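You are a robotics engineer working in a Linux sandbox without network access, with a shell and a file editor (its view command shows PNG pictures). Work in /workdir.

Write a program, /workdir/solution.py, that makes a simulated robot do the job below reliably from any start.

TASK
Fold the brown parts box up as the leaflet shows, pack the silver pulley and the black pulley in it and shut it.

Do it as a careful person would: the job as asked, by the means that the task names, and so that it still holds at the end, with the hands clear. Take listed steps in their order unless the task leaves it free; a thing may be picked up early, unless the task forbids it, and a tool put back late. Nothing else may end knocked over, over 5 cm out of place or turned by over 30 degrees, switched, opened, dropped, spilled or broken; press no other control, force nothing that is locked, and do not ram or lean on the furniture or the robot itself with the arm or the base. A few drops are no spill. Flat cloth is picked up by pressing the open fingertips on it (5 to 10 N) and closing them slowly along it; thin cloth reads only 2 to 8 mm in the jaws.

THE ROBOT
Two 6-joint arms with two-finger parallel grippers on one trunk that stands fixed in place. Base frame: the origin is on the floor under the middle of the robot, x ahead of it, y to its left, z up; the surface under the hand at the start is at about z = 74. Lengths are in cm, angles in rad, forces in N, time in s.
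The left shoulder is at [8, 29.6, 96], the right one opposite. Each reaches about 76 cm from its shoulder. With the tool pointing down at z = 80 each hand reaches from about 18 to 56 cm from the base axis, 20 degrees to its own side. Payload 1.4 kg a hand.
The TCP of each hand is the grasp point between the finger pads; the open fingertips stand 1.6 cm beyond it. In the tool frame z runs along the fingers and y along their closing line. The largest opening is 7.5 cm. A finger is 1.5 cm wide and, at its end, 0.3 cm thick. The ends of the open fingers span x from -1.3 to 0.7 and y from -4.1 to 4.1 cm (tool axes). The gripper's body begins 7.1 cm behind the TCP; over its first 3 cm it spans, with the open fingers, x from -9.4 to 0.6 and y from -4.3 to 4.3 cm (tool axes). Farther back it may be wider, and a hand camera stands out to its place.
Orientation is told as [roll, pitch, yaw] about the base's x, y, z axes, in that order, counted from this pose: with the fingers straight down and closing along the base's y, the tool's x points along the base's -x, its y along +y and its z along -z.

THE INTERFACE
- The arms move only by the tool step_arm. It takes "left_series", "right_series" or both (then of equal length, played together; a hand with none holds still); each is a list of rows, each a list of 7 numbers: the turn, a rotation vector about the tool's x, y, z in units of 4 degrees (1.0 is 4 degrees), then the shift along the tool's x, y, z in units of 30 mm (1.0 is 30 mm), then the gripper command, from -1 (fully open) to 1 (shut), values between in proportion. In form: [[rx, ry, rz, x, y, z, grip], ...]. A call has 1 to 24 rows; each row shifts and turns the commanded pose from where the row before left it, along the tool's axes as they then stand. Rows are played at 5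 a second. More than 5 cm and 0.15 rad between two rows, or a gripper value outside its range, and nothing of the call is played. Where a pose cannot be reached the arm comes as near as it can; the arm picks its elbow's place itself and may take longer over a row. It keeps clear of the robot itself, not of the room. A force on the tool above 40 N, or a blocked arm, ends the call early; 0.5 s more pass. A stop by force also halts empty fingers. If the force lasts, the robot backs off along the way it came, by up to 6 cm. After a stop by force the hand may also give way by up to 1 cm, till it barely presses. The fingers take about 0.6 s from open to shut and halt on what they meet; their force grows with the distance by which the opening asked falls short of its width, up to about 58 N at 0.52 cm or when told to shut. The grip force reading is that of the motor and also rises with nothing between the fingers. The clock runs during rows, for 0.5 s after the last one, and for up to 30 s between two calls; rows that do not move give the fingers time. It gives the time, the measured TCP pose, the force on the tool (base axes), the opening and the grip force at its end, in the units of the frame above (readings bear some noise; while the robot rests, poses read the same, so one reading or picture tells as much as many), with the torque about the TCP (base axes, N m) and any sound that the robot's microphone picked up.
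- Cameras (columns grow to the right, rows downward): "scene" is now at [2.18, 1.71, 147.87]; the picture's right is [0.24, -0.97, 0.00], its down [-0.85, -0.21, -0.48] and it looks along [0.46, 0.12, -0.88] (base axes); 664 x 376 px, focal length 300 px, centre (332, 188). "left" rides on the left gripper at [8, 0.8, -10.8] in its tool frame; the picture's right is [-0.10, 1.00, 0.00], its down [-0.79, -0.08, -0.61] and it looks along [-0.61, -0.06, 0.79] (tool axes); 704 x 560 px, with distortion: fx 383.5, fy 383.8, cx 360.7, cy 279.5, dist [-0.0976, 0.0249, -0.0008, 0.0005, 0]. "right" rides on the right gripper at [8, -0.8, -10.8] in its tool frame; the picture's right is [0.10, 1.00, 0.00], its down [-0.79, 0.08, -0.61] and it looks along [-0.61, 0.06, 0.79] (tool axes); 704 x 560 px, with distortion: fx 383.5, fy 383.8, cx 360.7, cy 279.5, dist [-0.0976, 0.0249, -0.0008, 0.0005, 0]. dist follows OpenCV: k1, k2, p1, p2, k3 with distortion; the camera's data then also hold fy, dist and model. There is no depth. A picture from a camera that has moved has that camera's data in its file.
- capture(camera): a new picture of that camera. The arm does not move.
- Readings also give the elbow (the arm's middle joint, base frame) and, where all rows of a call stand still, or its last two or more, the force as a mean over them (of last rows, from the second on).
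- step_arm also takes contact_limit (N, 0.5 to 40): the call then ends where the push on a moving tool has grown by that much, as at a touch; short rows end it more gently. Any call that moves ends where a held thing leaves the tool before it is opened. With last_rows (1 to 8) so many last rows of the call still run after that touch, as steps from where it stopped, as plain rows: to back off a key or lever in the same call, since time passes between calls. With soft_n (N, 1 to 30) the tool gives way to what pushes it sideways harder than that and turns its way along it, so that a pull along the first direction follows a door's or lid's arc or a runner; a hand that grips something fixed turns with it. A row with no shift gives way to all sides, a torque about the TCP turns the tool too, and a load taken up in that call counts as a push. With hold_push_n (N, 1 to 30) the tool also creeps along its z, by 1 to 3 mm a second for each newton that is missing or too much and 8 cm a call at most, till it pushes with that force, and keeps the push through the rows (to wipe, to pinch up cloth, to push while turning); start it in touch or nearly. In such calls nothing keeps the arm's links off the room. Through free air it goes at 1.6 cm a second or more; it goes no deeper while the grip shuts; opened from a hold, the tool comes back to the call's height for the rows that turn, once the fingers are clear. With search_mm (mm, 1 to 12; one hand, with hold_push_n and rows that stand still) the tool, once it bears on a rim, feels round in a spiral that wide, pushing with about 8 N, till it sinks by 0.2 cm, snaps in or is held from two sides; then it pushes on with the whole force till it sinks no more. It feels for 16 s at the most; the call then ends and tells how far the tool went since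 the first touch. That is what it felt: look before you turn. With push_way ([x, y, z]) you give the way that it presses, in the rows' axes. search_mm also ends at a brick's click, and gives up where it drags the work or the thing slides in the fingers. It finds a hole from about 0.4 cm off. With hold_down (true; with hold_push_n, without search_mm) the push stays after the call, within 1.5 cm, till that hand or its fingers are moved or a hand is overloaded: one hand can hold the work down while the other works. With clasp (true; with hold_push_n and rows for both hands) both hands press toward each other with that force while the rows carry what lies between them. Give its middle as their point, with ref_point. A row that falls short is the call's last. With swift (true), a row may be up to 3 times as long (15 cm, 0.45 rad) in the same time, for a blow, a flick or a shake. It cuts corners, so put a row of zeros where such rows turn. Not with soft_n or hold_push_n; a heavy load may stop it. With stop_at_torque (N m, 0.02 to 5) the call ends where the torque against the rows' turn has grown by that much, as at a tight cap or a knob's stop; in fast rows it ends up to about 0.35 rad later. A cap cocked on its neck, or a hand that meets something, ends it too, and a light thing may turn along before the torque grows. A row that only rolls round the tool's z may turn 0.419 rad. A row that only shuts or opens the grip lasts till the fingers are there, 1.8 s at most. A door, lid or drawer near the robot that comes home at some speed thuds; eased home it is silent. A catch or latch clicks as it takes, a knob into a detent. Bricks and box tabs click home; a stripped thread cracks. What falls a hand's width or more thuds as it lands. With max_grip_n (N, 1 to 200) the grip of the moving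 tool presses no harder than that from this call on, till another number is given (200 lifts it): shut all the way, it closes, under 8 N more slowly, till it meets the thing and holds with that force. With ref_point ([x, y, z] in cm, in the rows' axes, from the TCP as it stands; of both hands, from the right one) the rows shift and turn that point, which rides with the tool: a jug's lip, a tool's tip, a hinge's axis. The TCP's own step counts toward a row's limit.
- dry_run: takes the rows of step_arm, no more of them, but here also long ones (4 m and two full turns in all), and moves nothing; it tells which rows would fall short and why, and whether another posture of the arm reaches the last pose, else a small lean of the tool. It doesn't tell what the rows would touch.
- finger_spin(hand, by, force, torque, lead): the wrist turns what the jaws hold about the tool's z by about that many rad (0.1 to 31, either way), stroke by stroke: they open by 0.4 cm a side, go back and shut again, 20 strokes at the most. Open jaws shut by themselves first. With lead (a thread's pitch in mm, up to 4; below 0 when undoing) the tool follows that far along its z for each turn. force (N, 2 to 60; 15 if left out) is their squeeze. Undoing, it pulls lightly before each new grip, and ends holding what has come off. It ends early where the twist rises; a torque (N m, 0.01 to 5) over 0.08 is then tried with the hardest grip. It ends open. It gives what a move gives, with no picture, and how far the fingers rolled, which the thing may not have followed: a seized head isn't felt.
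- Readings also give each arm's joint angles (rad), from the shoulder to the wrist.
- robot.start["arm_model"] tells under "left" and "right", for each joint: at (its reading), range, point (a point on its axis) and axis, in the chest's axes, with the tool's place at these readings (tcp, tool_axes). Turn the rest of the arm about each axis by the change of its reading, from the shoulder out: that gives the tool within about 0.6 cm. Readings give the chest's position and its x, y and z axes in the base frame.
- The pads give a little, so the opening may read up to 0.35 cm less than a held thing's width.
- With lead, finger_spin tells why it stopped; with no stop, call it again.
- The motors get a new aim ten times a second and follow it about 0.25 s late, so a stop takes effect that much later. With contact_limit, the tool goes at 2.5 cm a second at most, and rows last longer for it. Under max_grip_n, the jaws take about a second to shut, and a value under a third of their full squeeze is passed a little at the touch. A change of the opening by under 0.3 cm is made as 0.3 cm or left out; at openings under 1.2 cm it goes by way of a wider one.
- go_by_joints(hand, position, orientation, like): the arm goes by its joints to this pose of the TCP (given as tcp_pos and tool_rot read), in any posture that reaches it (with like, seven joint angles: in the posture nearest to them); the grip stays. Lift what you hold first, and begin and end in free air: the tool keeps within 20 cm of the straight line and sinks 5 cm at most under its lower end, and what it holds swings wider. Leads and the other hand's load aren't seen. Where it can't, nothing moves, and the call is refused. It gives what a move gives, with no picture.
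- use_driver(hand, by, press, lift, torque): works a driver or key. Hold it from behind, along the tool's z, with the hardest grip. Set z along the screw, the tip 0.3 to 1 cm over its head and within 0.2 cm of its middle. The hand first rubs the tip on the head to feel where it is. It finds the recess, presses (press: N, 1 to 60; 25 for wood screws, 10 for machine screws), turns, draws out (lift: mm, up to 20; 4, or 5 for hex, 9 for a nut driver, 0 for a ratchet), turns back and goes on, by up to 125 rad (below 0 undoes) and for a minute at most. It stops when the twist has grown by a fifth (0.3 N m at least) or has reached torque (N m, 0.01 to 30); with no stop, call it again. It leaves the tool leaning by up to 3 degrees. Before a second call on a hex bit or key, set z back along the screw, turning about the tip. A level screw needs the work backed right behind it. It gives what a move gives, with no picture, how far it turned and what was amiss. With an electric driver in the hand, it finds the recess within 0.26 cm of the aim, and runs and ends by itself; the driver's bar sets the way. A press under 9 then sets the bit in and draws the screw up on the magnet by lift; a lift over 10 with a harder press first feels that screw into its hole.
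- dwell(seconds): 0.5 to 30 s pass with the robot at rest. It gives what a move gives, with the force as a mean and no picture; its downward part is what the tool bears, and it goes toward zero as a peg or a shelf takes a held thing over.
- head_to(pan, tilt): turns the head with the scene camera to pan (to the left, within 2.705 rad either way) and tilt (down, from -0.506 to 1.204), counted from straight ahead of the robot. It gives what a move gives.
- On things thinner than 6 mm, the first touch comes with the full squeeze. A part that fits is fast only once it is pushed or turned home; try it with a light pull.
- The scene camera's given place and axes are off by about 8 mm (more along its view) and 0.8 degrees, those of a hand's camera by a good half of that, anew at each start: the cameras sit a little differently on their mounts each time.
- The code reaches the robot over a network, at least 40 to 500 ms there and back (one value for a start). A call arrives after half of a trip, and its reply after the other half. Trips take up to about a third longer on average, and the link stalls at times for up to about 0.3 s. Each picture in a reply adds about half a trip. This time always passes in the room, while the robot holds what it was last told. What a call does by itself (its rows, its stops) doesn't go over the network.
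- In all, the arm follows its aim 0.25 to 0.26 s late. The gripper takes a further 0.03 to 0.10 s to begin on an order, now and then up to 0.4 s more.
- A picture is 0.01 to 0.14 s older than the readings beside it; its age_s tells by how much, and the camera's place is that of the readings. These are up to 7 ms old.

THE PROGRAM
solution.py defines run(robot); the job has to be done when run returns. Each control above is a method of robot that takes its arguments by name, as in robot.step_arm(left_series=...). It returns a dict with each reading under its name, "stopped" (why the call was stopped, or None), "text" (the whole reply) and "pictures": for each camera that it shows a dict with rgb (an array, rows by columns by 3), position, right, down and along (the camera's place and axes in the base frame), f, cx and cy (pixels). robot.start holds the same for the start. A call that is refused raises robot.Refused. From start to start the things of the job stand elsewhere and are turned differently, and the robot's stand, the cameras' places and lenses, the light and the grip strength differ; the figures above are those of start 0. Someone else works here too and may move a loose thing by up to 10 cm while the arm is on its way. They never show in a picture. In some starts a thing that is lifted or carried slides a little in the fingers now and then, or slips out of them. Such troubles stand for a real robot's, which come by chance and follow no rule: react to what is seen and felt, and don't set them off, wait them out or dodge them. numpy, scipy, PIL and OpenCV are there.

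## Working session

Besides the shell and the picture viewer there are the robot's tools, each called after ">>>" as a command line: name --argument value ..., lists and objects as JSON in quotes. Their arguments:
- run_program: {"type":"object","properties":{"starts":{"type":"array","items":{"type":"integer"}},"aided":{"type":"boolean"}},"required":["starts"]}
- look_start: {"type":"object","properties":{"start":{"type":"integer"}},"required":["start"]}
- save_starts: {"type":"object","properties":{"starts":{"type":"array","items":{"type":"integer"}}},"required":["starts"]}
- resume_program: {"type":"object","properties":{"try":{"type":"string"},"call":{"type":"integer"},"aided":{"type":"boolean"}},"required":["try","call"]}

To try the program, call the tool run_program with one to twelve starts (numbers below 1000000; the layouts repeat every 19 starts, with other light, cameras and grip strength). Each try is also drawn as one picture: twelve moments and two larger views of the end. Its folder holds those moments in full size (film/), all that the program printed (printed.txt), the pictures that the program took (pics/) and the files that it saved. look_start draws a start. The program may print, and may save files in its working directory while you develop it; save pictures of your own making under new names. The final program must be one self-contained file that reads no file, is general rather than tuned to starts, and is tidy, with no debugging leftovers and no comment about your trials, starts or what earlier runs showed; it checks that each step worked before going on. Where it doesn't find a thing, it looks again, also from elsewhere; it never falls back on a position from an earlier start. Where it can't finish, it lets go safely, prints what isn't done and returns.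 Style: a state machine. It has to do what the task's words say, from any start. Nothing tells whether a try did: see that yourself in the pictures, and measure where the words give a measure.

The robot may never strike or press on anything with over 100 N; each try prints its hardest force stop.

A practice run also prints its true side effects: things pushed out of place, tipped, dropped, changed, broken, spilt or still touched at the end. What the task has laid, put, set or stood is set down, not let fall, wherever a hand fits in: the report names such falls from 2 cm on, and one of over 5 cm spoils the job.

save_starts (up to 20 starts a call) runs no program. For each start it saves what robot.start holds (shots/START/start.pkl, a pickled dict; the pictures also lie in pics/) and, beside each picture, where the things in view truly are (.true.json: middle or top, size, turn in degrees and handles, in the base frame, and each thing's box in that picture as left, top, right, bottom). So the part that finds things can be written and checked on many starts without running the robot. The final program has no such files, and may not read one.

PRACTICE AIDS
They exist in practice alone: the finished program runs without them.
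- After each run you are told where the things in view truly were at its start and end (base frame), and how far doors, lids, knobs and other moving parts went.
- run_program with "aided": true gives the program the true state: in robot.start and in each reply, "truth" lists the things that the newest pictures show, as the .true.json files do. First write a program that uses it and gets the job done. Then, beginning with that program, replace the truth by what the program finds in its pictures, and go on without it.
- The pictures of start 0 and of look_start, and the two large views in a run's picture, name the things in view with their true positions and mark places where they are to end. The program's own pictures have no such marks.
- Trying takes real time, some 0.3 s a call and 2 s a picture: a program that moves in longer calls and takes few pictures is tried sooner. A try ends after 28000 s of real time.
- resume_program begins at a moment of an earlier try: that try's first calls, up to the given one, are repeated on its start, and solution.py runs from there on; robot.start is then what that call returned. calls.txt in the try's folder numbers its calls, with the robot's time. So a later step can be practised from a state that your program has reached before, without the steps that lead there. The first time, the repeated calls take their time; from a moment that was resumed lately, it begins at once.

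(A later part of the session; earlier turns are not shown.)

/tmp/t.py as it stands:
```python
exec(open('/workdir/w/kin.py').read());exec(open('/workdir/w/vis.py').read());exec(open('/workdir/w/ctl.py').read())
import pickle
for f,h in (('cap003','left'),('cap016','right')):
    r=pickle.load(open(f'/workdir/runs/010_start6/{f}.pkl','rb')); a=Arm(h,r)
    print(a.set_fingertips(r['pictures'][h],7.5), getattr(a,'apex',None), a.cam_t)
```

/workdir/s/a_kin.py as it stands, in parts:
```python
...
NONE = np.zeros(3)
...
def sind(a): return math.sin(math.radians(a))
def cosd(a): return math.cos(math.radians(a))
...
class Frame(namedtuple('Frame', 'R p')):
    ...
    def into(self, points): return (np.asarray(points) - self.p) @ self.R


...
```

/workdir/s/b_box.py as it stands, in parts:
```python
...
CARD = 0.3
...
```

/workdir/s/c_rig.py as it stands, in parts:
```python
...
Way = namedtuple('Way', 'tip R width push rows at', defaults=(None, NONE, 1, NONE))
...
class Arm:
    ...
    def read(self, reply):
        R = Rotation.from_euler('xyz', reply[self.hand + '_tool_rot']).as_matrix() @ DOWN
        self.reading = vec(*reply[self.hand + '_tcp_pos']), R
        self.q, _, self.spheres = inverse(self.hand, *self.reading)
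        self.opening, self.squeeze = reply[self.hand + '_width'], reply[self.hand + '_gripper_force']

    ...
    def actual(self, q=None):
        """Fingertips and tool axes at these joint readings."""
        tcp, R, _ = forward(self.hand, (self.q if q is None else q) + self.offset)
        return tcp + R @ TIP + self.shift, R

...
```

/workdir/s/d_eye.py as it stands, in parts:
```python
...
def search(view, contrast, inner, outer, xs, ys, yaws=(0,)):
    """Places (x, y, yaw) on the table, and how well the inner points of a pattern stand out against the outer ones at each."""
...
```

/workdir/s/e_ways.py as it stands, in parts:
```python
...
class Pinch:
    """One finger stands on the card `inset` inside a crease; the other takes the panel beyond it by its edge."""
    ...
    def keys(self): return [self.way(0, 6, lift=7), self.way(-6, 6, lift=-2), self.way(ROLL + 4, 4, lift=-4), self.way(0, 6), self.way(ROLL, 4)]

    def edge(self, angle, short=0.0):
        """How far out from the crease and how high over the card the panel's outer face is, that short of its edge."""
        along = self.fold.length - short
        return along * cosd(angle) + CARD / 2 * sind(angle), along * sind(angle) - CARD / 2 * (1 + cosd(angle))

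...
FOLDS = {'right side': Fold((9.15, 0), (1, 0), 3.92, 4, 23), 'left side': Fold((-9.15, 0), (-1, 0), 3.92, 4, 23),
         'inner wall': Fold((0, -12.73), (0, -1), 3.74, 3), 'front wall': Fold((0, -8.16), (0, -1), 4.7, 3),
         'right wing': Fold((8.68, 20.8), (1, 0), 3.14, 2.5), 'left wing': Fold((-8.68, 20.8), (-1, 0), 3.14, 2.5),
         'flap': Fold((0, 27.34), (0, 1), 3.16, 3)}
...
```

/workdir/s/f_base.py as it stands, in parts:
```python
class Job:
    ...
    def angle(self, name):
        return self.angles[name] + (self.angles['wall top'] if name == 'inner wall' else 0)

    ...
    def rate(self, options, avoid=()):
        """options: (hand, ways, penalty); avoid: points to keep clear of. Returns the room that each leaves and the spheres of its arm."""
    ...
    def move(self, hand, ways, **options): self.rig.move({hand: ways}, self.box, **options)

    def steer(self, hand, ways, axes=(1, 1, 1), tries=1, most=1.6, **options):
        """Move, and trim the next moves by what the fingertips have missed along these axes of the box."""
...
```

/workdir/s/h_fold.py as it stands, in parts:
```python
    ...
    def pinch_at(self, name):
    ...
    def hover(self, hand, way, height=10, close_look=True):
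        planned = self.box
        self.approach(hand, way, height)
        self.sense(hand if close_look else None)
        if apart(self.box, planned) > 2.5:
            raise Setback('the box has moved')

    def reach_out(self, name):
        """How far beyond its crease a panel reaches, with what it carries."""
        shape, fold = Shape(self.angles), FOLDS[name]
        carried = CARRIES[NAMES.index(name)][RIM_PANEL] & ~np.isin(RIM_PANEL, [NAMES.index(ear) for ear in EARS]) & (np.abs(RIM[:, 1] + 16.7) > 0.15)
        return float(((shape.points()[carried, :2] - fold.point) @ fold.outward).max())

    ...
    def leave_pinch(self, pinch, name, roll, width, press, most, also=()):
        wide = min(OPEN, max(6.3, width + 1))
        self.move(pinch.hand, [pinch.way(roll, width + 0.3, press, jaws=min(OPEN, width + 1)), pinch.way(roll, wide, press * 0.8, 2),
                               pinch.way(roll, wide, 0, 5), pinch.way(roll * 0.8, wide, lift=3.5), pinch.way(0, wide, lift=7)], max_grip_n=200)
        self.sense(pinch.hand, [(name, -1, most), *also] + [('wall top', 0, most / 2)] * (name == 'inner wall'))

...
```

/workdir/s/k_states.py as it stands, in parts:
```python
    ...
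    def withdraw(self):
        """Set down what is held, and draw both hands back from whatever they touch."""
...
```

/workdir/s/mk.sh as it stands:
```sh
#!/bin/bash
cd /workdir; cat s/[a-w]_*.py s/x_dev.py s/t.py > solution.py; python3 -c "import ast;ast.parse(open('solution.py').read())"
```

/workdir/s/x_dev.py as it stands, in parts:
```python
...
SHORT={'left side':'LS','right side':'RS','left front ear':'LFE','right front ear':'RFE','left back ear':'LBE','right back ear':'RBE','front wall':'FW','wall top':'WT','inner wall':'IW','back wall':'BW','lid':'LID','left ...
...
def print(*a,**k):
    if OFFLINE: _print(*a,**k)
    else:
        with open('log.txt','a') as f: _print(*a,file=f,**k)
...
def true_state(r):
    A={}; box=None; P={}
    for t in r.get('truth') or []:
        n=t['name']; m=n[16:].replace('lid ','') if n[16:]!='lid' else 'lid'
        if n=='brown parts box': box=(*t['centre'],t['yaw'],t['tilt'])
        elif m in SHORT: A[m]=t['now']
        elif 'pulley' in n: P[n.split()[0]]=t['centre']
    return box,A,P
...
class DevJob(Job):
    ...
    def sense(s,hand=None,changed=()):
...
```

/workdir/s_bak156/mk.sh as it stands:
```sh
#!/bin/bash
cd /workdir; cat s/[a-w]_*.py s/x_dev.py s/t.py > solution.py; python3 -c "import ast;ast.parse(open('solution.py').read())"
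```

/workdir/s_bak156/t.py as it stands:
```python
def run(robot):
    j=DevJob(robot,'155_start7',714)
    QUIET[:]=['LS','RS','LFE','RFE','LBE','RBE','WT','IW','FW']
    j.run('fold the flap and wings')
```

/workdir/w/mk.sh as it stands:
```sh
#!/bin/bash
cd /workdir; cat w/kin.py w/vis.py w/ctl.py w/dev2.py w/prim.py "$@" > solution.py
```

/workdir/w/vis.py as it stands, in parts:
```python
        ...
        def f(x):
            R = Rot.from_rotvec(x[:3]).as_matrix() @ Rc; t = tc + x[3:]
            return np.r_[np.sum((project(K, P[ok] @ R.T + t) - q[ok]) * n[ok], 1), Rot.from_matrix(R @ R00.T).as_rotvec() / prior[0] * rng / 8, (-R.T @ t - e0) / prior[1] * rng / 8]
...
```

>>> resume_program --try "158_start29" --call 159 --aided true

```text
start 29: the program ran to its end; ended at 571 s after 86 calls; force stops 0; side effects: none; picture: runs/165_start29/film.png
truly, at the start (base frame, cm): brown parts box middle [34.3, 7.8, 74.1], turned -15.0 degrees; silver pulley middle [45.6, -18.8, 75.3], turned -70.0 degrees; brown parts box inside top [34.4, 8.0, 74.3], turned -15.0 degrees; black pulley middle [54.8, -14.5, 75.3], turned 177.0 degrees; brown parts box left side middle [23.6, 10.7, 74.1], turned to 0.0 degrees (shut 90.0, open 0.0); brown parts box inner wall middle [30.5, -6.3, 74.1], turned to 0.0 degrees (shut 90.0, open 0.0); brown parts box left front ear middle [21.0, 0.8, 74.1], turned to 0.0 degrees (shut 90.0, open 0.0); brown parts box wall top middle [31.1, -4.2, 74.1], turned to 0.0 degrees (shut 90.0, open 0.0); brown parts box right front ear middle [42.4, -4.9, 74.1], turned to 0.0 degrees (shut 90.0, open 0.0); brown parts box left back ear middle [26.2, 20.4, 74.1], turned to 0.0 degrees (shut 90.0, open 0.0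); brown parts box front wall middle [31.7, -2.0, 74.1], turned to -0.0 degrees (shut 90.0, open 0.0); brown parts box back wall middle [36.9, 17.6, 74.1], turned to -0.0 degrees (shut 90.0, open 0.0); brown parts box right side middle [45.1, 4.9, 74.1], turned to 0.0 degrees (shut 90.0, open 0.0); brown parts box left lid wing middle [29.7, 29.8, 74.1], turned to 0.0 degrees (shut 90.0, open 0.0); brown parts box lid middle [39.4, 26.9, 74.1], turned to 0.0 degrees (shut 90.0, open 0.0); brown parts box right back ear middle [47.6, 14.7, 74.1], turned to 0.0 degrees (shut 90.0, open 0.0)
truly, at the end (base frame, cm): brown parts box middle [36.4, 6.9, 74.2], turned -6.0 degrees; silver pulley middle [29.4, -28.1, 75.3], turned -69.0 degrees; brown parts box inside top [36.4, 7.1, 74.3], turned -6.0 degrees; black pulley middle [41.1, -28.0, 75.3], turned 177.0 degrees; brown parts box left lid wing middle [28.5, 27.9, 74.2], turned to 0.3 degrees (shut 90.0, open 0.0); brown parts box left back ear middle [26.5, 18.1, 74.2], turned to 0.1 degrees (shut 90.0, open 0.0); brown parts box lid middle [38.5, 26.5, 74.1], turned to 0.0 degrees (shut 90.0, open 0.0); brown parts box back wall middle [37.5, 17.0, 74.2], turned to 0.1 degrees (shut 90.0, open 0.0); brown parts box lid flap middle [39.6, 35.6, 74.4], turned to 10.8 degrees (shut 90.0, open 0.0); brown parts box left side middle [25.3, 8.2, 74.2], turned to 0.0 degrees (shut 90.0, open 0.0); brown parts box right lid wing middle [48.7, 25.7, 74.2], turned to 0.3 degrees (shut 90.0, open 0.0); brown parts box right back ear middle [48.5, 15.7, 74.2], turned to 0.2 degrees (shut 90.0, open 0.0); brown parts box left front ear middle [24.2, -2.0, 74.2], turned to 0.1 degrees (shut 90.0, open 0.0); brown parts box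 right side middle [47.4, 5.7, 74.2], turned to 0.0 degrees (shut 90.0, open 0.0); brown parts box front wall middle [35.3, -3.1, 74.2], turned to -0.8 degrees (shut 90.0, open 0.0); brown parts box wall top middle [35.0, -5.4, 74.2], turned to 6.0 degrees (shut 90.0, open 0.0)
truly, parts that move: brown parts box left side turns from 90 (shut) to 0 (open) degrees: 0 at the start, 0 to 0 on the way, 0 at the end; brown parts box inner wall turns from 90 (shut) to 0 (open) degrees: 0 at the start, 0 to 14.2 on the way, 3.5 at the end; brown parts box left front ear turns from 90 (shut) to 0 (open) degrees: 0 at the start, 0 to 0.1 on the way, 0.1 at the end; brown parts box wall top turns from 90 (shut) to 0 (open) degrees: 0 at the start, 0 to 23.8 on the way, 6 at the end; brown parts box right front ear turns from 90 (shut) to 0 (open) degrees: 0 at the start, 0 to 0 on the way, 0 at the end; brown parts box left back ear turns from 90 (shut) to 0 (open) degrees: 0 at the start, 0 to 0.2 on the way, 0.1 at the end; brown parts box front wall turns from 90 (shut) to 0 (open) degrees: -0 at the start, -1.2 to 0.2 on the way, -0.8 at the end; brown parts box back wall turns from 90 (shut) to 0 (open) degrees: -0 at the start, -0 to 0.2 on the way, 0.1 at the end
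```

```bash
cd /workdir; grep POP runs/165*/log.txt | cut -c1-340
```

```text
POP {}
POP RS l 0(w7.2 i3.5 g1) pushed [0. 0. 0.] 0(w7.2 i3.4 g0) 5(w5.4 i2.0 g9) | 9(w5.4 i2.0 g9) 0(w4.0 i2.0 g0) rest 0 moved [0. 0. 0.]
POP IW l 0(w7.1 i3.7 g1) pushed [0. 0. 0.] 0(w7.1 i3.3 g0) 6(w5.3 i1.9 g18) | 9(w5.3 i1.9 g11) 14(w5.3 i2.0 g10) 19(w5.2 i2.0 g9) 24(w5.2 i2.0 g12) 30(w5.1 i2.0 g8) 34(w5.0 i1.9 g8) 37(w4.5 i1.3 g6) 37(w4.0 i0.7 g11) rest 9 moved [0.1 0.6 0. ]
POP FL l 0(w6.6 i3.6 g2) pushed [0. 0. 0.] 0(w6.6 i3.2 g0) 6(w4.7 i1.6 g14) | 11(w4.7 i1.7 g12) 17(w4.7 i1.7 g10) 23(w4.6 i1.7 g7) 28(w4.3 i1.5 g9) 11(w2.8 i1.3 g0) 11(w0.0 i0.9 g47) rest 11 moved [0.  0.1 0. ]
POP RW l 0(w6.6 i3.8 g1) pushed [0. 0. 0.] 0(w6.5 i3.7 g0) 8(w4.8 i2.0 g18) | 12(w4.8 i2.1 g11) 0(w2.2 i2.1 g0) rest 0 moved [0. 0. 0.]
POP LW l 0(w6.3 i2.5 g2) pushed [0. 0. 0.] 0(w6.3 i3.0 g0) 1(w4.5 i1.9 g0) | 0(w2.8 i1.9 g0) 0(w0.9 i1.9 g0) rest 0 moved [-0.2  0.   0. ]
```

```bash
cd /workdir; cat > w/bite_t.py <<'EOF'
def pop(self,name,press=28,dipk=20,P=11,g=17,detail=True,inset=3.0,shut=0.9,yaw=0):
    fold=FOLDS[name]; pinch=self.pinch_at(name); hand=pinch.hand; arm=self.arms[hand]
    out0=pinch.edge(max(self.angle(name),0))[0]
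    pinch.inset=inset; span=pinch.inset+out0; dip=-dipk/span
    clear=self.reach_out(name)+0.7-out0
    def sliding(aside, lift, push=NONE, rows=1):
        way = pinch.way(1.5*dip, span, lift=lift)
        return Way(way.tip + pinch.out * aside, way.R, span, push, rows)
    def A():
        a=true_state(self.r)[1]; return a.get(name,-1)+(a.get('wall top',0) if name=='inner wall' else 0)
    def inner():
        tip,R=arm.actual(); return -((self.box.into(tip)-pinch.point)@pinch.out-arm.opening/2*abs(R[:,1]@self.box.R@pinch.out))
    def S(): return ' %.0f(w%.1f i%.1f g%.0f P%.0f)'%(A(),arm.opening,inner(),arm.squeeze,-np.array(self.r[hand+'_ft_force'])@self.box.R@pinch.out*-1)
    def W(roll,width,rows=1,jaws=None,k=1): return pinch.way(roll,width,press,rows,jaws)._replace(push=-Z*press-pinch.out*P*k)
    self.hover(hand,pinch.way(0,span,lift=7)); b0=true_state(self.r)[0]
    self.steer(hand,[sliding(clear,5),sliding(clear,1.2),sliding(clear,1.2,rows=2)],max_grip_n=200)
    self.move(hand,[sliding(clear,0,-Z*3,4),sliding(0,0,-Z*3-pinch.out*3,4),pinch.way(dip,span,press/3,3),W(dip,span,2,k=0.5),W(dip,span,2)])
    out=hand[0]+S()
    pinch.inset-=shut/3; span-=shut
    self.move(hand,[W(dip,span,3)]); out+=S()
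    self.move(hand,[W(dip,span,jaws=0),W(dip,span,4,jaws=0)],max_grip_n=g); out+=S()+' |'
    if detail:
        for r in (0,5,10,15,20,25,30):
            span=arm.opening; pinch.inset=span-fold.length+0.2
            self.move(hand,[W(r,span,2,jaws=0)]); out+=S()
            if arm.opening<fold.length-0.6 or (r>=8 and A()<2): break
    else:
        span=arm.opening; pinch.inset=span-fold.length+0.2
        r=30; self.move(hand,[W(r,span,1,jaws=0) for r in range(0,31,5)]); out+=S()
    self.leave_pinch(pinch,name,r,span,press,50); b1=true_state(self.r)[0]
    return out+' rest %.0f moved %s'%(A(),b0 and b1 and (np.array(b1)-b0)[:3].round(1))
PANELS6=['right side','left side','inner wall','flap','right wing','left wing']
def pops(j,variants,names=PANELS6):
    for k in variants:
        print('POP',k)
        for name in names:
            if j.angle(name)>7: continue
            try: print('POP',SHORT[name],pop(j,name,**k))
            except Setback as e: print('POP',name,str(e)[:90]); j.withdraw(); j.sense()
EOF
cp w/bite_t.py s/t.py; cat >> s/t.py <<'EOF'
def run(robot):
    j=DevJob(robot,'158_start29',159)
    pops(j,[{}],['right side','right wing','left wing','inner wall','flap'])
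EOF
sh s/mk.sh
```

```text
(no output)
```

>>> resume_program --try "158_start29" --call 159 --aided true

```text
start 29: the program ran to its end; ended at 586 s after 72 calls; force stops 0; side effects: none; picture: runs/166_start29/film.png
truly, at the start (base frame, cm): brown parts box middle [34.3, 7.8, 74.1], turned -15.0 degrees; silver pulley middle [45.6, -18.8, 75.3], turned -70.0 degrees; brown parts box inside top [34.4, 8.0, 74.3], turned -15.0 degrees; black pulley middle [54.8, -14.5, 75.3], turned 177.0 degrees; brown parts box left side middle [23.6, 10.7, 74.1], turned to 0.0 degrees (shut 90.0, open 0.0); brown parts box inner wall middle [30.5, -6.3, 74.1], turned to 0.0 degrees (shut 90.0, open 0.0); brown parts box left front ear middle [21.0, 0.8, 74.1], turned to 0.0 degrees (shut 90.0, open 0.0); brown parts box wall top middle [31.1, -4.2, 74.1], turned to 0.0 degrees (shut 90.0, open 0.0); brown parts box right front ear middle [42.4, -4.9, 74.1], turned to 0.0 degrees (shut 90.0, open 0.0); brown parts box left back ear middle [26.2, 20.4, 74.1], turned to 0.0 degrees (shut 90.0, open 0.0); brown parts box front wall middle [31.7, -2.0, 74.1], turned to -0.0 degrees (shut 90.0, open 0.0); brown parts box back wall middle [36.9, 17.6, 74.1], turned to -0.0 degrees (shut 90.0, open 0.0); brown parts box right side middle [45.1, 4.9, 74.1], turned to 0.0 degrees (shut 90.0, open 0.0); brown parts box left lid wing middle [29.7, 29.8, 74.1], turned to 0.0 degrees (shut 90.0, open 0.0); brown parts box lid middle [39.4, 26.9, 74.1], turned to 0.0 degrees (shut 90.0, open 0.0); brown parts box right back ear middle [47.6, 14.7, 74.1], turned to 0.0 degrees (shut 90.0, open 0.0)
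truly, at the end (base frame, cm): brown parts box middle [40.8, 7.1, 74.2], turned -13.0 degrees; silver pulley middle [29.4, -28.1, 75.3], turned -69.0 degrees; brown parts box inside top [40.9, 7.2, 74.3], turned -13.0 degrees; black pulley middle [41.1, -28.0, 75.3], turned 177.0 degrees; brown parts box lid flap middle [47.4, 35.2, 74.4], turned to 9.3 degrees (shut 90.0, open 0.0); brown parts box lid middle [45.3, 26.3, 74.1], turned to 0.0 degrees (shut 90.0, open 0.0); brown parts box left lid wing middle [35.5, 28.8, 74.2], turned to 0.1 degrees (shut 90.0, open 0.0); brown parts box right lid wing middle [55.3, 24.2, 74.2], turned to 0.1 degrees (shut 90.0, open 0.0); brown parts box back wall middle [43.1, 16.9, 74.1], turned to 0.0 degrees (shut 90.0, open 0.0); brown parts box left back ear middle [32.3, 19.4, 74.2], turned to 0.0 degrees (shut 90.0, open 0.0); brown parts box right back ear middle [53.9, 14.3, 74.3], turned to 0.1 degrees (shut 90.0, open 0.0); brown parts box left side middle [30.0, 9.6, 74.2], turned to 0.0 degrees (shut 90.0, open 0.0); brown parts box right side middle [51.6, 4.5, 74.3], turned to 5.5 degrees (shut 90.0, open 0.0); leaflet middle [73.6, 11.9, 87.3], turned -102.0 degrees; brown parts box front wall middle [38.5, -2.8, 74.2], turned to -0.0 degrees (shut 90.0, open 0.0); brown parts box left front ear middle [27.7, -0.4, 74.2], turned to 0.1 degrees (shut 90.0, open 0.0)
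truly, parts that move: brown parts box left side turns from 90 (shut) to 0 (open) degrees: 0 at the start, 0 to 0 on the way, 0 at the end; brown parts box inner wall turns from 90 (shut) to 0 (open) degrees: 0 at the start, -0.1 to 10.2 on the way, -0.1 at the end; brown parts box left front ear turns from 90 (shut) to 0 (open) degrees: 0 at the start, 0 to 0.1 on the way, 0.1 at the end; brown parts box wall top turns from 90 (shut) to 0 (open) degrees: 0 at the start, 0 to 10.5 on the way, 0.4 at the end; brown parts box right front ear turns from 90 (shut) to 0 (open) degrees: 0 at the start, 0 to 0.1 on the way, 0.1 at the end; brown parts box left back ear turns from 90 (shut) to 0 (open) degrees: 0 at the start, 0 to 0 on the way, 0 at the end; brown parts box front wall turns from 90 (shut) to 0 (open) degrees: -0 at the start, -0.1 to 0.1 on the way, -0 at the end; brown parts box back wall turns from 90 (shut) to 0 (open) degrees: -0 at the start, -0.1 to 0.1 on the way, 0 at the end
```

```bash
cd /workdir; grep POP runs/166*/log.txt | cut -c1-380
```

```text
POP {}
POP RS l 0(w6.9 i4.0 g3 P9) 0(w6.3 i3.8 g16 P11) 0(w6.3 i3.8 g15 P11) | 0(w6.0 i4.6 g10 P11) 7(w6.0 i4.8 g16 P9) 15(w5.9 i4.5 g13 P10) 22(w5.6 i4.2 g11 P6) 5(w3.7 i4.0 g0 P2) 5(w0.4 i3.0 g0 P-5) rest 5 moved [ 0.3  0.1 -0.1]
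POP RW l 0(w6.1 i3.6 g2 P7) 0(w5.4 i3.4 g6 P7) 0(w5.3 i3.4 g16 P8) | 2(w5.3 i3.9 g13 P6) 10(w5.2 i3.9 g11 P9) 0(w3.7 i3.8 g0 P2) rest 0 moved [-0.8  0.2  0.1]
POP LW l 0(w6.2 i2.5 g0 P10) 0(w5.3 i2.3 g4 P8) -0(w0.0 i3.2 g1 P5) | -0(w0.0 i1.8 g0 P1) rest -0 moved [ 4.3 -0.8  0. ]
POP IW l 0(w6.8 i3.3 g3 P6) 1(w6.0 i3.0 g8 P10) 0(w5.8 i3.0 g12 P8) | 0(w5.7 i3.5 g14 P9) 7(w5.7 i3.5 g12 P11) 14(w5.6 i3.5 g17 P8) 21(w5.6 i3.4 g13 P7) 0(w0.7 i2.8 g0 P-1) rest 0 moved [0.4 1.1 0. ]
POP FL l 0(w6.2 i2.9 g0 P10) 0(w5.4 i2.6 g5 P10) 0(w5.2 i2.6 g12 P10) | 0(w5.2 i3.1 g16 P9) 8(w5.1 i3.3 g14 P10) 17(w5.1 i3.2 g12 P9) 26(w5.0 i3.2 g14 P6) 9(w3.2 i2.9 g0 P-1) 9(w1.0 i2.3 g0 P-2) rest 9 moved [0.1 0.3 0. ]
```

```bash
cd /workdir; cat > w/bite_t.py <<'EOF'
def pop(self,name,press=28,dipk=18,P=4,g=12,shut=1.2,theta=42,step=0.33,end=0.5):
    fold=FOLDS[name]; pinch=self.pinch_at(name); hand=pinch.hand; arm=self.arms[hand]
    out0=pinch.edge(max(self.angle(name),0))[0]
    span=7.4; pinch.inset=span-out0; dip=-dipk/span
    clear=self.reach_out(name)+0.7-out0
    def sliding(aside, lift, push=NONE, rows=1):
        way = pinch.way(1.7*dip, span, lift=lift)
        return Way(way.tip + pinch.out * aside, way.R, span, push, rows)
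    def A():
        a=true_state(self.r)[1]; return a.get(name,-1)+(a.get('wall top',0) if name=='inner wall' else 0)
    def inner():
        tip,R=arm.actual(); return -((self.box.into(tip)-pinch.point)@pinch.out-arm.opening/2*abs(R[:,1]@self.box.R@pinch.out))
    def S(): return ' %.0f(w%.1f i%.1f g%.0f P%.0f)'%(A(),arm.opening,inner(),arm.squeeze,np.array(self.r[hand+'_ft_force'])@self.box.R@pinch.out)
    def W(roll,width,rows=1,jaws=None,k=1): return pinch.way(roll,width,press,rows,jaws)._replace(push=-Z*press-pinch.out*P*k)
    self.hover(hand,pinch.way(0,span,lift=7)); b0=true_state(self.r)[0]
    self.steer(hand,[sliding(clear,5),sliding(clear,1.2),sliding(clear,1.2,rows=2)],max_grip_n=200)
    self.move(hand,[sliding(clear,0,-Z*3,4),sliding(-1,0,-Z*3-pinch.out*3,5),pinch.way(dip,span,press/3,3),W(dip,span,2,k=0)])
    out=hand[0]+S()
    pinch.inset-=shut/2; span-=shut
    self.move(hand,[W(dip,span,4,k=0)]); out+=S()
    self.move(hand,[W(dip,span,jaws=span-1,k=0),W(dip,span,3,jaws=span-1,k=0)],max_grip_n=g); out+=S()+' |'
    arm.width=arm.opening; i0=arm.opening-out0; c0=inner(); n=max(4,int((i0-end)/step)); ways=[]
    for t in np.arange(1,n+1)/n:
        i=i0+t*(end-i0); a=theta*t**1.2; o=fold.length*cosd(a)+i; u=fold.length*sind(a)-CARD
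        r=math.degrees(math.atan2(u,o)); span=math.hypot(o,u); pinch.inset=c0+i-i0; ways.append(W(r,span))
    self.move(hand,ways,pace=4,max_grip_n=200); out+=' n%d'%n+S()
    self.move(hand,[W(r,span,6)]); out+=S()
    self.leave_pinch(pinch,name,r,span,press,50); b1=true_state(self.r)[0]
    return out+' rest %.0f moved %s'%(A(),b0 and b1 and (np.array(b1)-b0)[:3].round(1))
PANELS6=['right side','left side','inner wall','flap','right wing','left wing']
def pops(j,variants,names=PANELS6):
    for k in variants:
        print('POP',k)
        for name in names:
            if j.angle(name)>7: continue
            try: print('POP',SHORT[name],pop(j,name,**k))
            except Setback as e: print('POP',name,str(e)[:90]); j.withdraw(); j.sense()
EOF
cp w/bite_t.py s/t.py; cat >> s/t.py <<'EOF'
def run(robot):
    j=DevJob(robot,'158_start29',159)
    pops(j,[{}],['right side','right wing','left wing','inner wall','flap'])
EOF
sh s/mk.sh
```

```text
(no output)
```

>>> resume_program --try "158_start29" --call 159 --aided true

```text
start 29: the program ran to its end; ended at 585 s after 61 calls; force stops 2, the hardest at 40 N; side effects: none; picture: runs/167_start29/film.png
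truly, at the start (base frame, cm): brown parts box middle [34.3, 7.8, 74.1], turned -15.0 degrees; silver pulley middle [45.6, -18.8, 75.3], turned -70.0 degrees; brown parts box inside top [34.4, 8.0, 74.3], turned -15.0 degrees; black pulley middle [54.8, -14.5, 75.3], turned 177.0 degrees; brown parts box left side middle [23.6, 10.7, 74.1], turned to 0.0 degrees (shut 90.0, open 0.0); brown parts box inner wall middle [30.5, -6.3, 74.1], turned to 0.0 degrees (shut 90.0, open 0.0); brown parts box left front ear middle [21.0, 0.8, 74.1], turned to 0.0 degrees (shut 90.0, open 0.0); brown parts box wall top middle [31.1, -4.2, 74.1], turned to 0.0 degrees (shut 90.0, open 0.0); brown parts box right front ear middle [42.4, -4.9, 74.1], turned to 0.0 degrees (shut 90.0, open 0.0); brown parts box left back ear middle [26.2, 20.4, 74.1], turned to 0.0 degrees (shut 90.0, open 0.0); brown parts box front wall middle [31.7, -2.0, 74.1], turned to -0.0 degrees (shut 90.0, open 0.0); brown parts box back wall middle [36.9, 17.6, 74.1], turned to -0.0 degrees (shut 90.0, open 0.0); brown parts box right side middle [45.1, 4.9, 74.1], turned to 0.0 degrees (shut 90.0, open 0.0); brown parts box left lid wing middle [29.7, 29.8, 74.1], turned to 0.0 degrees (shut 90.0, open 0.0); brown parts box lid middle [39.4, 26.9, 74.1], turned to 0.0 degrees (shut 90.0, open 0.0); brown parts box right back ear middle [47.6, 14.7, 74.1], turned to 0.0 degrees (shut 90.0, open 0.0)
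truly, at the end (base frame, cm): brown parts box middle [36.2, 6.9, 74.2], turned -8.0 degrees; silver pulley middle [29.4, -28.1, 75.3], turned -69.0 degrees; brown parts box inside top [36.2, 7.0, 74.3], turned -8.0 degrees; black pulley middle [41.1, -28.0, 75.3], turned 177.0 degrees; brown parts box lid flap middle [40.3, 35.5, 74.2], turned to 0.2 degrees (shut 90.0, open 0.0); brown parts box lid middle [39.0, 26.4, 74.1], turned to 0.0 degrees (shut 90.0, open 0.0); brown parts box left lid wing middle [28.9, 28.1, 74.2], turned to 1.5 degrees (shut 90.0, open 0.0); brown parts box right lid wing middle [49.1, 25.2, 74.2], turned to 0.2 degrees (shut 90.0, open 0.0); brown parts box back wall middle [37.6, 16.9, 74.2], turned to 0.0 degrees (shut 90.0, open 0.0); brown parts box left back ear middle [26.6, 18.4, 74.2], turned to 0.1 degrees (shut 90.0, open 0.0); brown parts box right back ear middle [48.6, 15.2, 74.2], turned to 0.6 degrees (shut 90.0, open 0.0); brown parts box left side middle [25.2, 8.4, 74.2], turned to 0.1 degrees (shut 90.0, open 0.0); brown parts box right side middle [47.2, 5.3, 74.2], turned to 1.0 degrees (shut 90.0, open 0.0); brown parts box front wall middle [34.7, -3.2, 74.2], turned to -0.1 degrees (shut 90.0, open 0.0); brown parts box left front ear middle [23.7, -1.7, 74.2], turned to 0.3 degrees (shut 90.0, open 0.0); brown parts box inner wall middle [34.1, -7.7, 74.2], turned to -0.3 degrees (shut 90.0, open 0.0)
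truly, parts that move: brown parts box left side turns from 90 (shut) to 0 (open) degrees: 0 at the start, 0 to 0.1 on the way, 0.1 at the end; brown parts box inner wall turns from 90 (shut) to 0 (open) degrees: 0 at the start, -0.3 to 0 on the way, -0.3 at the end; brown parts box left front ear turns from 90 (shut) to 0 (open) degrees: 0 at the start, 0 to 0.4 on the way, 0.3 at the end; brown parts box wall top turns from 90 (shut) to 0 (open) degrees: 0 at the start, 0 to 0.4 on the way, 0.4 at the end; brown parts box right front ear turns from 90 (shut) to 0 (open) degrees: 0 at the start, 0 to 0.2 on the way, 0.2 at the end; brown parts box left back ear turns from 90 (shut) to 0 (open) degrees: 0 at the start, 0 to 0.1 on the way, 0.1 at the end; brown parts box front wall turns from 90 (shut) to 0 (open) degrees: -0 at the start, -0.1 to 0.3 on the way, -0.1 at the end; brown parts box back wall turns from 90 (shut) to 0 (open) degrees: -0 at the start, -0.1 to 0.1 on the way, 0 at the end
```

```bash
cd /workdir; grep POP runs/167*/log.txt | cut -c1-380
```

```text
POP {}
POP right side the move was cut short (stopped in row 4 (left hand): the force on the tool passed its lim
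POP RW l 0(w7.5 i4.7 g0 P2) 2(w6.4 i4.0 g11 P1) 2(w6.4 i4.0 g11 P1) | n8 0(w3.3 i2.6 g0 P-6) 0(w3.3 i2.6 g0 P-5) rest 0 moved [0.1 0.  0. ]
POP left wing the move was cut short (stopped in row 3 (left hand): the force on the tool passed its lim
POP IW l 0(w7.2 i3.5 g0 P-1) 0(w6.5 i3.1 g15 P1) 0(w6.5 i3.1 g15 P1) | n6 0(w3.8 i1.4 g0 P-1) 0(w3.8 i1.5 g0 P-0) rest 0 moved [0.3 0.9 0. ]
POP FL l 0(w7.4 i4.1 g1 P1) 0(w6.5 i3.5 g16 P1) 0(w6.5 i3.5 g16 P1) | n8 0(w3.3 i2.1 g0 P-0) 0(w3.3 i2.1 g0 P-1) rest 0 moved [ 0.  -0.2  0. ]
```

```bash
cd /workdir; for s in 22 29 33 35; do echo "== $s"; python3 - <<EOF
import re
L=open('runs/158_start$s/log.txt').read().split('\n')
out=[];last=''
for i,l in enumerate(L):
    if ' pinch ' in l: last=l
    m=re.match(r'(\d+) held ([a-z ]+?) ([\d.]+)  ?([A-Z].*)',l)
    if m:
        sh={'right side':'RS','left side':'LS','inner wall':'IW','front wall':'FW','flap':'FL'}.get(m[2],m[2])
        mk=next((x for x in L[i:i+8] if x.startswith('MARK')),'')
        g=lambda t:(re.search(r'\b'+sh+r'=(-?\d+)',t) or [0,'0'])[1]
        out.append('%s %s%s w%s held%s rest%s'%(m[1],sh,last.split('[')[0].split()[-1][0],m[3],g(m[4]),g(mk)))
print('; '.join(out))
EOF
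done; grep -c "left the tool" runs/158*/log.txt; grep -h "slid\|slip" runs/15[0-8]*/log.txt runs/15[0-8]*/printed.txt | head -5
```

```text
== 22
184 RSl w0.0 held0 rest0; 196 RSl w3.55 held37 rest17; 270 LSl w0.0 held0 rest0; 281 LSl w0.0 held0 rest0; 292 LSl w0.0 held3 rest3; 304 LSl w3.55 held37 rest17
== 29
167 RSl w0.0 held0 rest0; 178 RSl w0.0 held0 rest0; 189 RSl w0.0 held0 rest0; 200 RSl w0.0 held3 rest3; 211 RSl w0.0 held3 rest3; 222 RSl w0.0 held0 rest2; 266 RSl w0.0 held0 rest2; 277 RSl w0.0 held0 rest2; 289 RSl w3.54 held38 rest17
== 33
196 RSl w0.0 held0 rest0; 208 RSl w3.55 held36 rest16; 287 LSl w3.54 held37 rest17; 702 IWl w2.67 held50 rest25; 756 IWl w0.45 held60 rest41; 768 FWl w2.91 held34 rest9; 836 FLl w0.0 held4 rest4; 848 FLl w2.76 held40 rest19; 914 left wingl w0.0 held0 rest0; 926 left wingl w2.76 held0 rest0; 998 right wingl w0.06 held0 rest0; 1009 right wingl w0.0 held0 rest0; 1020 right wingl w0.0 held0 rest0; 1032 right wingl w2.76 held0 rest0
== 35
139 RSl w3.57 held35 rest16; 257 LSl w3.46 held37 rest14; 950 IWr w3.36 held36 rest16; 1023 IWr w0.46 held73 rest58; 1049 FWl w0.42 held0 rest0; 1061 FWl w0.0 held4 rest6; 1072 FWl w0.42 held2 rest5; 1104 FWl w0.0 held0 rest5; 1265 FWl w0.36 held3 rest5; 1276 FWl w0.42 held3 rest5; 1287 FWl w0.34 held2 rest5; 1298 FWl w0.34 held2 rest5; 1309 FWl w0.34 held3 rest5; 1320 FWl w0.36 held4 rest5; 1331 FWl w0.36 held4 rest5; 1342 FWl w0.36 held4 rest5; 1356 FWl w0.38 held5 rest5; 1367 FWl w0.4 held4 rest5
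runs/158_start22/log.txt:0
runs/158_start29/log.txt:0
runs/158_start33/log.txt:2
runs/158_start35/log.txt:3
```

```bash
cd /workdir; cat > w/bite_t.py <<'EOF'
def pop(self,name,hand='left',along=2,pitch=0,press=26,p0=None,dipk=20,inset=1.0,g0=24,g1=None,top=(0,4,10)):
    fold=FOLDS[name]; arm=self.arms[hand]; p0=p0 or press
    ps=[Pinch(fold,hand,along,f,pitch) for f in (0,1)]
    pinch=ps[int(np.argmax(self.rate([(hand,p.keys(),0) for p in ps])[0]))]
    pinch.inset=inset; span=inset+fold.length
    dip,clear=-dipk/span,0.8
    def sliding(aside, lift, push=NONE, rows=1):
        way = pinch.way(-34/span, span, lift=lift)
        return Way(way.tip + pinch.out * aside, way.R, span, push, rows)
    def A():
        a=true_state(self.r)[1]; return a.get(name,-1)+(a.get('wall top',0) if name=='inner wall' else 0)
    def S(): return ' %.0f(w%.2f g%.0f)'%(A(),arm.opening,arm.squeeze)
    self.steer(hand,[sliding(clear,1.2),sliding(clear,1.2,rows=2)],max_grip_n=200)
    self.move(hand,[sliding(clear,0,-Z*3,4),sliding(-0.5,0,-Z*3-pinch.out*3,5),pinch.way(dip,span,p0/3,3),pinch.way(dip,span,p0,2)])
    self.move(hand,[pinch.way(dip,span,p0,jaws=0),pinch.way(dip,span,p0,5,jaws=0)],max_grip_n=g0)
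    out=S()+' |'; span=arm.opening
    if p0!=press: self.move(hand,[pinch.way(dip,span,press,3,jaws=0)],max_grip_n=g1 or g0); out+=S()+' |'
    for r in top:
        if arm.opening<fold.length-0.8: break
        self.move(hand,[pinch.way(r,span,press,2,jaws=0)],max_grip_n=g1 or g0); out+=S()
    self.move(hand,[pinch.way(0,span,press,3,jaws=0),pinch.way(0,span,press/3,3,jaws=span+0.5),pinch.way(0,span+0.5,0,3),pinch.way(0,span+0.5,lift=3)],max_grip_n=200 if arm.opening<2 else 20)
    return out+' rest %.1f'%A()
def pops(j,name,variants):
    for k in variants:
        try:
            b0=true_state(j.r)[0]; out=pop(j,name,**k); b1=true_state(j.r)[0]
            print('POP',k,out)
            if b0 and b1 and (abs(b0[0]-b1[0])+abs(b0[1]-b1[1])>0.25 or abs(b0[2]-b1[2])>1.5): j.move('left',[Way(j.box.into(j.arms['left'].goal[0])+Z*5,j.box.R.T@j.arms['left'].goal[1])]); j.sense('left')
        except Setback as e: print('POP',k,str(e)[:90]); j.withdraw(); j.sense(); j.hover('left',j.pinch_at(name).way(0,5,lift=7))
EOF
cp w/bite_t.py s/t.py; cat >> s/t.py <<'EOF'
def run(robot):
    j=DevJob(robot,'158_start29',159)
    p=j.pinch_at('right side'); j.hover('left',p.way(0,5,lift=7))
    V=[{},dict(g0=34,g1=22),dict(inset=0.3),dict(p0=14),dict(p0=14,g0=16,g1=22),dict(dipk=28),dict(dipk=12),dict(g0=45,g1=22)]
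    pops(j,'right side',[dict(v,along=a) for a in (3,-1) for v in V])
EOF
sh s/mk.sh
```

```text
(no output)
```

>>> resume_program --try "158_start29" --call 159 --aided true

```text
start 29: the program ran to its end; ended at 806 s after 151 calls; force stops 3, the hardest at 40 N; side effects: none; picture: runs/168_start29/film.png
truly, at the start (base frame, cm): brown parts box middle [34.3, 7.8, 74.1], turned -15.0 degrees; silver pulley middle [45.6, -18.8, 75.3], turned -70.0 degrees; brown parts box inside top [34.4, 8.0, 74.3], turned -15.0 degrees; black pulley middle [54.8, -14.5, 75.3], turned 177.0 degrees; brown parts box left side middle [23.6, 10.7, 74.1], turned to 0.0 degrees (shut 90.0, open 0.0); brown parts box inner wall middle [30.5, -6.3, 74.1], turned to 0.0 degrees (shut 90.0, open 0.0); brown parts box left front ear middle [21.0, 0.8, 74.1], turned to 0.0 degrees (shut 90.0, open 0.0); brown parts box wall top middle [31.1, -4.2, 74.1], turned to 0.0 degrees (shut 90.0, open 0.0); brown parts box right front ear middle [42.4, -4.9, 74.1], turned to 0.0 degrees (shut 90.0, open 0.0); brown parts box left back ear middle [26.2, 20.4, 74.1], turned to 0.0 degrees (shut 90.0, open 0.0); brown parts box front wall middle [31.7, -2.0, 74.1], turned to -0.0 degrees (shut 90.0, open 0.0); brown parts box back wall middle [36.9, 17.6, 74.1], turned to -0.0 degrees (shut 90.0, open 0.0); brown parts box right side middle [45.1, 4.9, 74.1], turned to 0.0 degrees (shut 90.0, open 0.0); brown parts box left lid wing middle [29.7, 29.8, 74.1], turned to 0.0 degrees (shut 90.0, open 0.0); brown parts box lid middle [39.4, 26.9, 74.1], turned to 0.0 degrees (shut 90.0, open 0.0); brown parts box right back ear middle [47.6, 14.7, 74.1], turned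 to 0.0 degrees (shut 90.0, open 0.0)
truly, at the end (base frame, cm): brown parts box middle [26.8, 9.5, 74.2], turned -18.0 degrees; silver pulley middle [29.4, -28.1, 75.3], turned -69.0 degrees; brown parts box inside top [26.8, 9.7, 74.3], turned -18.0 degrees; black pulley middle [41.1, -28.0, 75.3], turned 177.0 degrees; brown parts box right side middle [37.3, 6.1, 74.3], turned to 4.6 degrees (shut 90.0, open 0.0); brown parts box right back ear middle [40.4, 15.7, 74.4], turned to 1.3 degrees (shut 90.0, open 0.0); brown parts box right front ear middle [34.1, -3.6, 74.3], turned to 1.0 degrees (shut 90.0, open 0.0); brown parts box back wall middle [29.9, 19.2, 74.2], turned to -0.0 degrees (shut 90.0, open 0.0); brown parts box front wall middle [23.6, -0.1, 74.2], turned to 0.2 degrees (shut 90.0, open 0.0); brown parts box wall top middle [22.9, -2.3, 74.2], turned to -0.0 degrees (shut 90.0, open 0.0); brown parts box right lid wing middle [42.6, 25.4, 74.2], turned to 0.2 degrees (shut 90.0, open 0.0); brown parts box inner wall middle [22.2, -4.4, 74.2], turned to -0.0 degrees (shut 90.0, open 0.0); brown parts box lid middle [32.8, 28.3, 74.2], turned to -0.0 degrees (shut 90.0, open 0.0); brown parts box left side middle [16.2, 13.0, 74.2], turned to 0.0 degrees (shut 90.0, open 0.0); brown parts box left back ear middle [19.3, 22.5, 74.2], turned to 0.1 degrees (shut 90.0, open 0.0); brown parts box left lid wing middle [23.2, 31.7, 74.2], turned to 0.0 degrees (shut 90.0, open 0.0)
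truly, parts that move: brown parts box left side turns from 90 (shut) to 0 (open) degrees: 0 at the start, 0 to 0 on the way, 0 at the end; brown parts box inner wall turns from 90 (shut) to 0 (open) degrees: 0 at the start, 0 to 0 on the way, -0 at the end; brown parts box left front ear turns from 90 (shut) to 0 (open) degrees: 0 at the start, 0 to 0 on the way, 0 at the end; brown parts box wall top turns from 90 (shut) to 0 (open) degrees: 0 at the start, 0 to 0 on the way, -0 at the end; brown parts box right front ear turns from 90 (shut) to 0 (open) degrees: 0 at the start, 0 to 1.4 on the way, 1 at the end; brown parts box left back ear turns from 90 (shut) to 0 (open) degrees: 0 at the start, 0 to 0.1 on the way, 0.1 at the end; brown parts box front wall turns from 90 (shut) to 0 (open) degrees: -0 at the start, -0 to 0.4 on the way, 0.2 at the end; brown parts box back wall turns from 90 (shut) to 0 (open) degrees: -0 at the start, -0 to 0.1 on the way, -0 at the end
```

```bash
cd /workdir; grep POP runs/168*/log.txt | cut -c1-200
```

```text
POP {'along': 3}  -0(w0.00 g38) | rest 0.0
POP {'g0': 34, 'g1': 22, 'along': 3}  0(w2.75 g30) | rest 0.0
POP {'inset': 0.3, 'along': 3} the move was cut short (stopped in row 2 (left hand): the force on the tool passed its lim
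POP {'p0': 14, 'along': 3}  -0(w0.00 g4) | -0(w0.00 g3) | rest 0.0
POP {'p0': 14, 'g0': 16, 'g1': 22, 'along': 3}  1(w3.43 g14) | 2(w3.43 g18) | 6(w3.43 g18) 10(w3.40 g17) 0(w0.00 g3) rest 0.0
POP {'dipk': 28, 'along': 3}  0(w3.94 g22) | 6(w3.94 g21) 11(w3.91 g20) 0(w0.00 g31) rest 0.1
POP {'dipk': 12, 'along': 3}  0(w4.39 g22) | 3(w4.39 g21) 9(w4.35 g20) 1(w2.62 g0) rest 0.1
POP {'g0': 45, 'g1': 22, 'along': 3} the move was cut short (stopped in row 1 (left hand): the force on the tool passed its lim
POP {'along': -1} the move was cut short (out of reach)
POP {'g0': 34, 'g1': 22, 'along': -1}  -0(w0.00 g46) | rest 0.1
POP {'inset': 0.3, 'along': -1}  0(w3.54 g23) | 5(w3.50 g19) 9(w3.50 g20) 15(w3.50 g23) rest 0.5
POP {'p0': 14, 'along': -1}  1(w3.54 g22) | 2(w3.54 g22) | 6(w3.54 g22) 10(w3.54 g21) 15(w3.54 g21) rest 2.2
POP {'p0': 14, 'g0': 16, 'g1': 22, 'along': -1} the move was cut short (stopped in row 3 (left hand): the force on the tool passed its lim
POP {'dipk': 28, 'along': -1}  1(w3.57 g23) | 8(w3.57 g23) 12(w3.57 g23) 18(w3.57 g23) rest 4.7
POP {'dipk': 12, 'along': -1}  5(w3.67 g23) | 7(w3.54 g23) 11(w3.54 g23) 17(w3.54 g23) rest 3.9
POP {'g0': 45, 'g1': 22, 'along': -1}  3(w3.57 g41) | 7(w3.57 g24) 11(w3.57 g25) 17(w3.57 g25) rest 4.6
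```

```bash
cd /workdir; grep -n -B1 "NOTE" runs/168*/log.txt | cut -c1-220 | head -24; grep -n -i "stop" runs/168*/calls.txt | cut -c1-260 | head; sed -n 160,168p runs/168*/calls.txt | cut -c1-200
```

```text
4-POP {'g0': 34, 'g1': 22, 'along': 3}  0(w2.75 g30) | rest 0.0
5:   NOTE 181 stopped in row 2 (left hand): the force on the tool passed its limit at 40 N (the readings are from after the stop); the commanded pose is now the measured one
--
12-POP {'dipk': 12, 'along': 3}  0(w4.39 g22) | 3(w4.39 g21) 9(w4.35 g20) 1(w2.62 g0) rest 0.1
13:   NOTE 227 stopped in row 1 (left hand): the force on the tool passed its limit at 40 N (the readings are from after the stop); the commanded pose is now the measured one
--
16-231 pinch right side left [9.15 4.   0.3 ] 0.0 
17:   NOTE 235 left hand out of reach, approached as far as the arm can: row 16 (row 16: joint 6 at its end (1 is at the shoulder); short by 0.3 cm and 0.122 rad)
--
23-POP {'p0': 14, 'along': -1}  1(w3.54 g22) | 2(w3.54 g22) | 6(w3.54 g22) 10(w3.54 g21) 15(w3.54 g21) rest 2.2
24:   NOTE 279 stopped in row 3 (left hand): the force on the tool passed its limit at 40 N (the readings are from after the stop); the commanded pose is now the measured one
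160 413.8 s step_arm
161 414.2 s capture
162 414.7 s capture
163 417.6 s step_arm
164 422.1 s step_arm
165 426.4 s step_arm
166 429.9 s step_arm
167 431.2 s step_arm
168 431.6 s capture
```

```bash
cd /workdir; sed -n '176,182p;223,228p;274,280p' runs/168*/calls.txt | tr '\n' ';'; echo; grep -n "^1[67][0-9] \|see 1[67]" runs/168*/log.txt | head -5 | cut -c1-150
```

```text
176 452.0 s capture;177 454.7 s step_arm;178 459.2 s step_arm;179 466.1 s step_arm;180 467.4 s step_arm;181 468.7 s step_arm;182 472.2 s step_arm;223 579.0 s capture;224 579.6 s capture;225 582.4 s step_arm;226 586.8 s step_arm;227 588.4 s step_arm;228 591.8 s step_arm;274 714.2 s step_arm;275 716.1 s step_arm;276 717.9 s step_arm;277 719.2 s step_arm;278 720.5 s step_arm;279 721.8 s step_arm;280 725.1 s step_arm;
```

```bash
cd /workdir; cat > w/bite_t.py <<'EOF'
def pop(self,name,press=28,dipk=22,P=2,g0=24,g1=13,inset=2.8,detail=True):
    fold=FOLDS[name]; pinch=self.pinch_at(name); hand=pinch.hand; arm=self.arms[hand]
    out0=pinch.edge(max(self.angle(name),0))[0]
    pinch.inset=inset; span=inset+out0; dip=-dipk/span
    clear=self.reach_out(name)+0.7-out0
    def sliding(aside, lift, push=NONE, rows=1):
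        way = pinch.way(1.5*dip, span, lift=lift)
        return Way(way.tip + pinch.out * aside, way.R, span, push, rows)
    def A():
        a=true_state(self.r)[1]; return a.get(name,-1)+(a.get('wall top',0) if name=='inner wall' else 0)
    def inner():
        tip,R=arm.actual(); return -((self.box.into(tip)-pinch.point)@pinch.out-arm.opening/2*abs(R[:,1]@self.box.R@pinch.out))
    def S(): return ' %.0f(w%.1f g%.0f)'%(A(),arm.opening,arm.squeeze)
    def W(roll,width,rows=1,jaws=None,k=1): return pinch.way(roll,width,press,rows,jaws)._replace(push=-Z*press-pinch.out*P*k)
    self.hover(hand,pinch.way(0,span,lift=7)); b0=true_state(self.r)[0]
    self.steer(hand,[sliding(clear,5),sliding(clear,1.2),sliding(clear,1.2,rows=2)],max_grip_n=200)
    self.move(hand,[sliding(clear,0,-Z*3,4),sliding(-0.8,0,-Z*3-pinch.out*3,5),pinch.way(dip,span,press/3,3),W(dip,span,2,k=0)])
    out=hand[0]+S()+'%.1f'%inner(); jaws=out0-0.8
    self.move(hand,[W(dip,span,8,jaws=jaws,k=0),W(dip,span,2,jaws=jaws,k=0)],max_grip_n=g0); out+=S()+' |'
    pinch.inset=inner()
    self.move(hand,[W(dip+1,arm.opening,3,jaws=jaws,k=0)],max_grip_n=g1); out+=S()
    i0=pinch.inset
    for r in ([(0,),(5,),(10,),(15,),(20,),(25,),(30,)] if detail else [range(0,31,5)]):
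        span=arm.opening
        self.move(hand,[W(x,span,2 if detail else 1,jaws=jaws) for x in r]); out+=S()
        if arm.squeeze<3: break
    self.leave_pinch(pinch,name,r[-1],span,press,50); b1=true_state(self.r)[0]
    return out+' rest %.0f moved %s'%(A(),b0 and b1 and (np.array(b1)-b0)[:3].round(1))
PANELS6=['right side','left side','inner wall','flap','right wing','left wing']
def pops(j,variants,names=PANELS6):
    for k in variants:
        print('POP',k)
        for name in names:
            if j.angle(name)>7: continue
            try: print('POP',SHORT[name],pop(j,name,**k))
            except Setback as e: print('POP',name,str(e)[:90]); j.withdraw(); j.sense()
EOF
cp w/bite_t.py s/t.py; cat >> s/t.py <<'EOF'
def run(robot):
    j=DevJob(robot,'158_start29',159)
    pops(j,[{}],['right side','right wing','left wing','inner wall','flap'])
EOF
sh s/mk.sh
```

```text
(no output)
```

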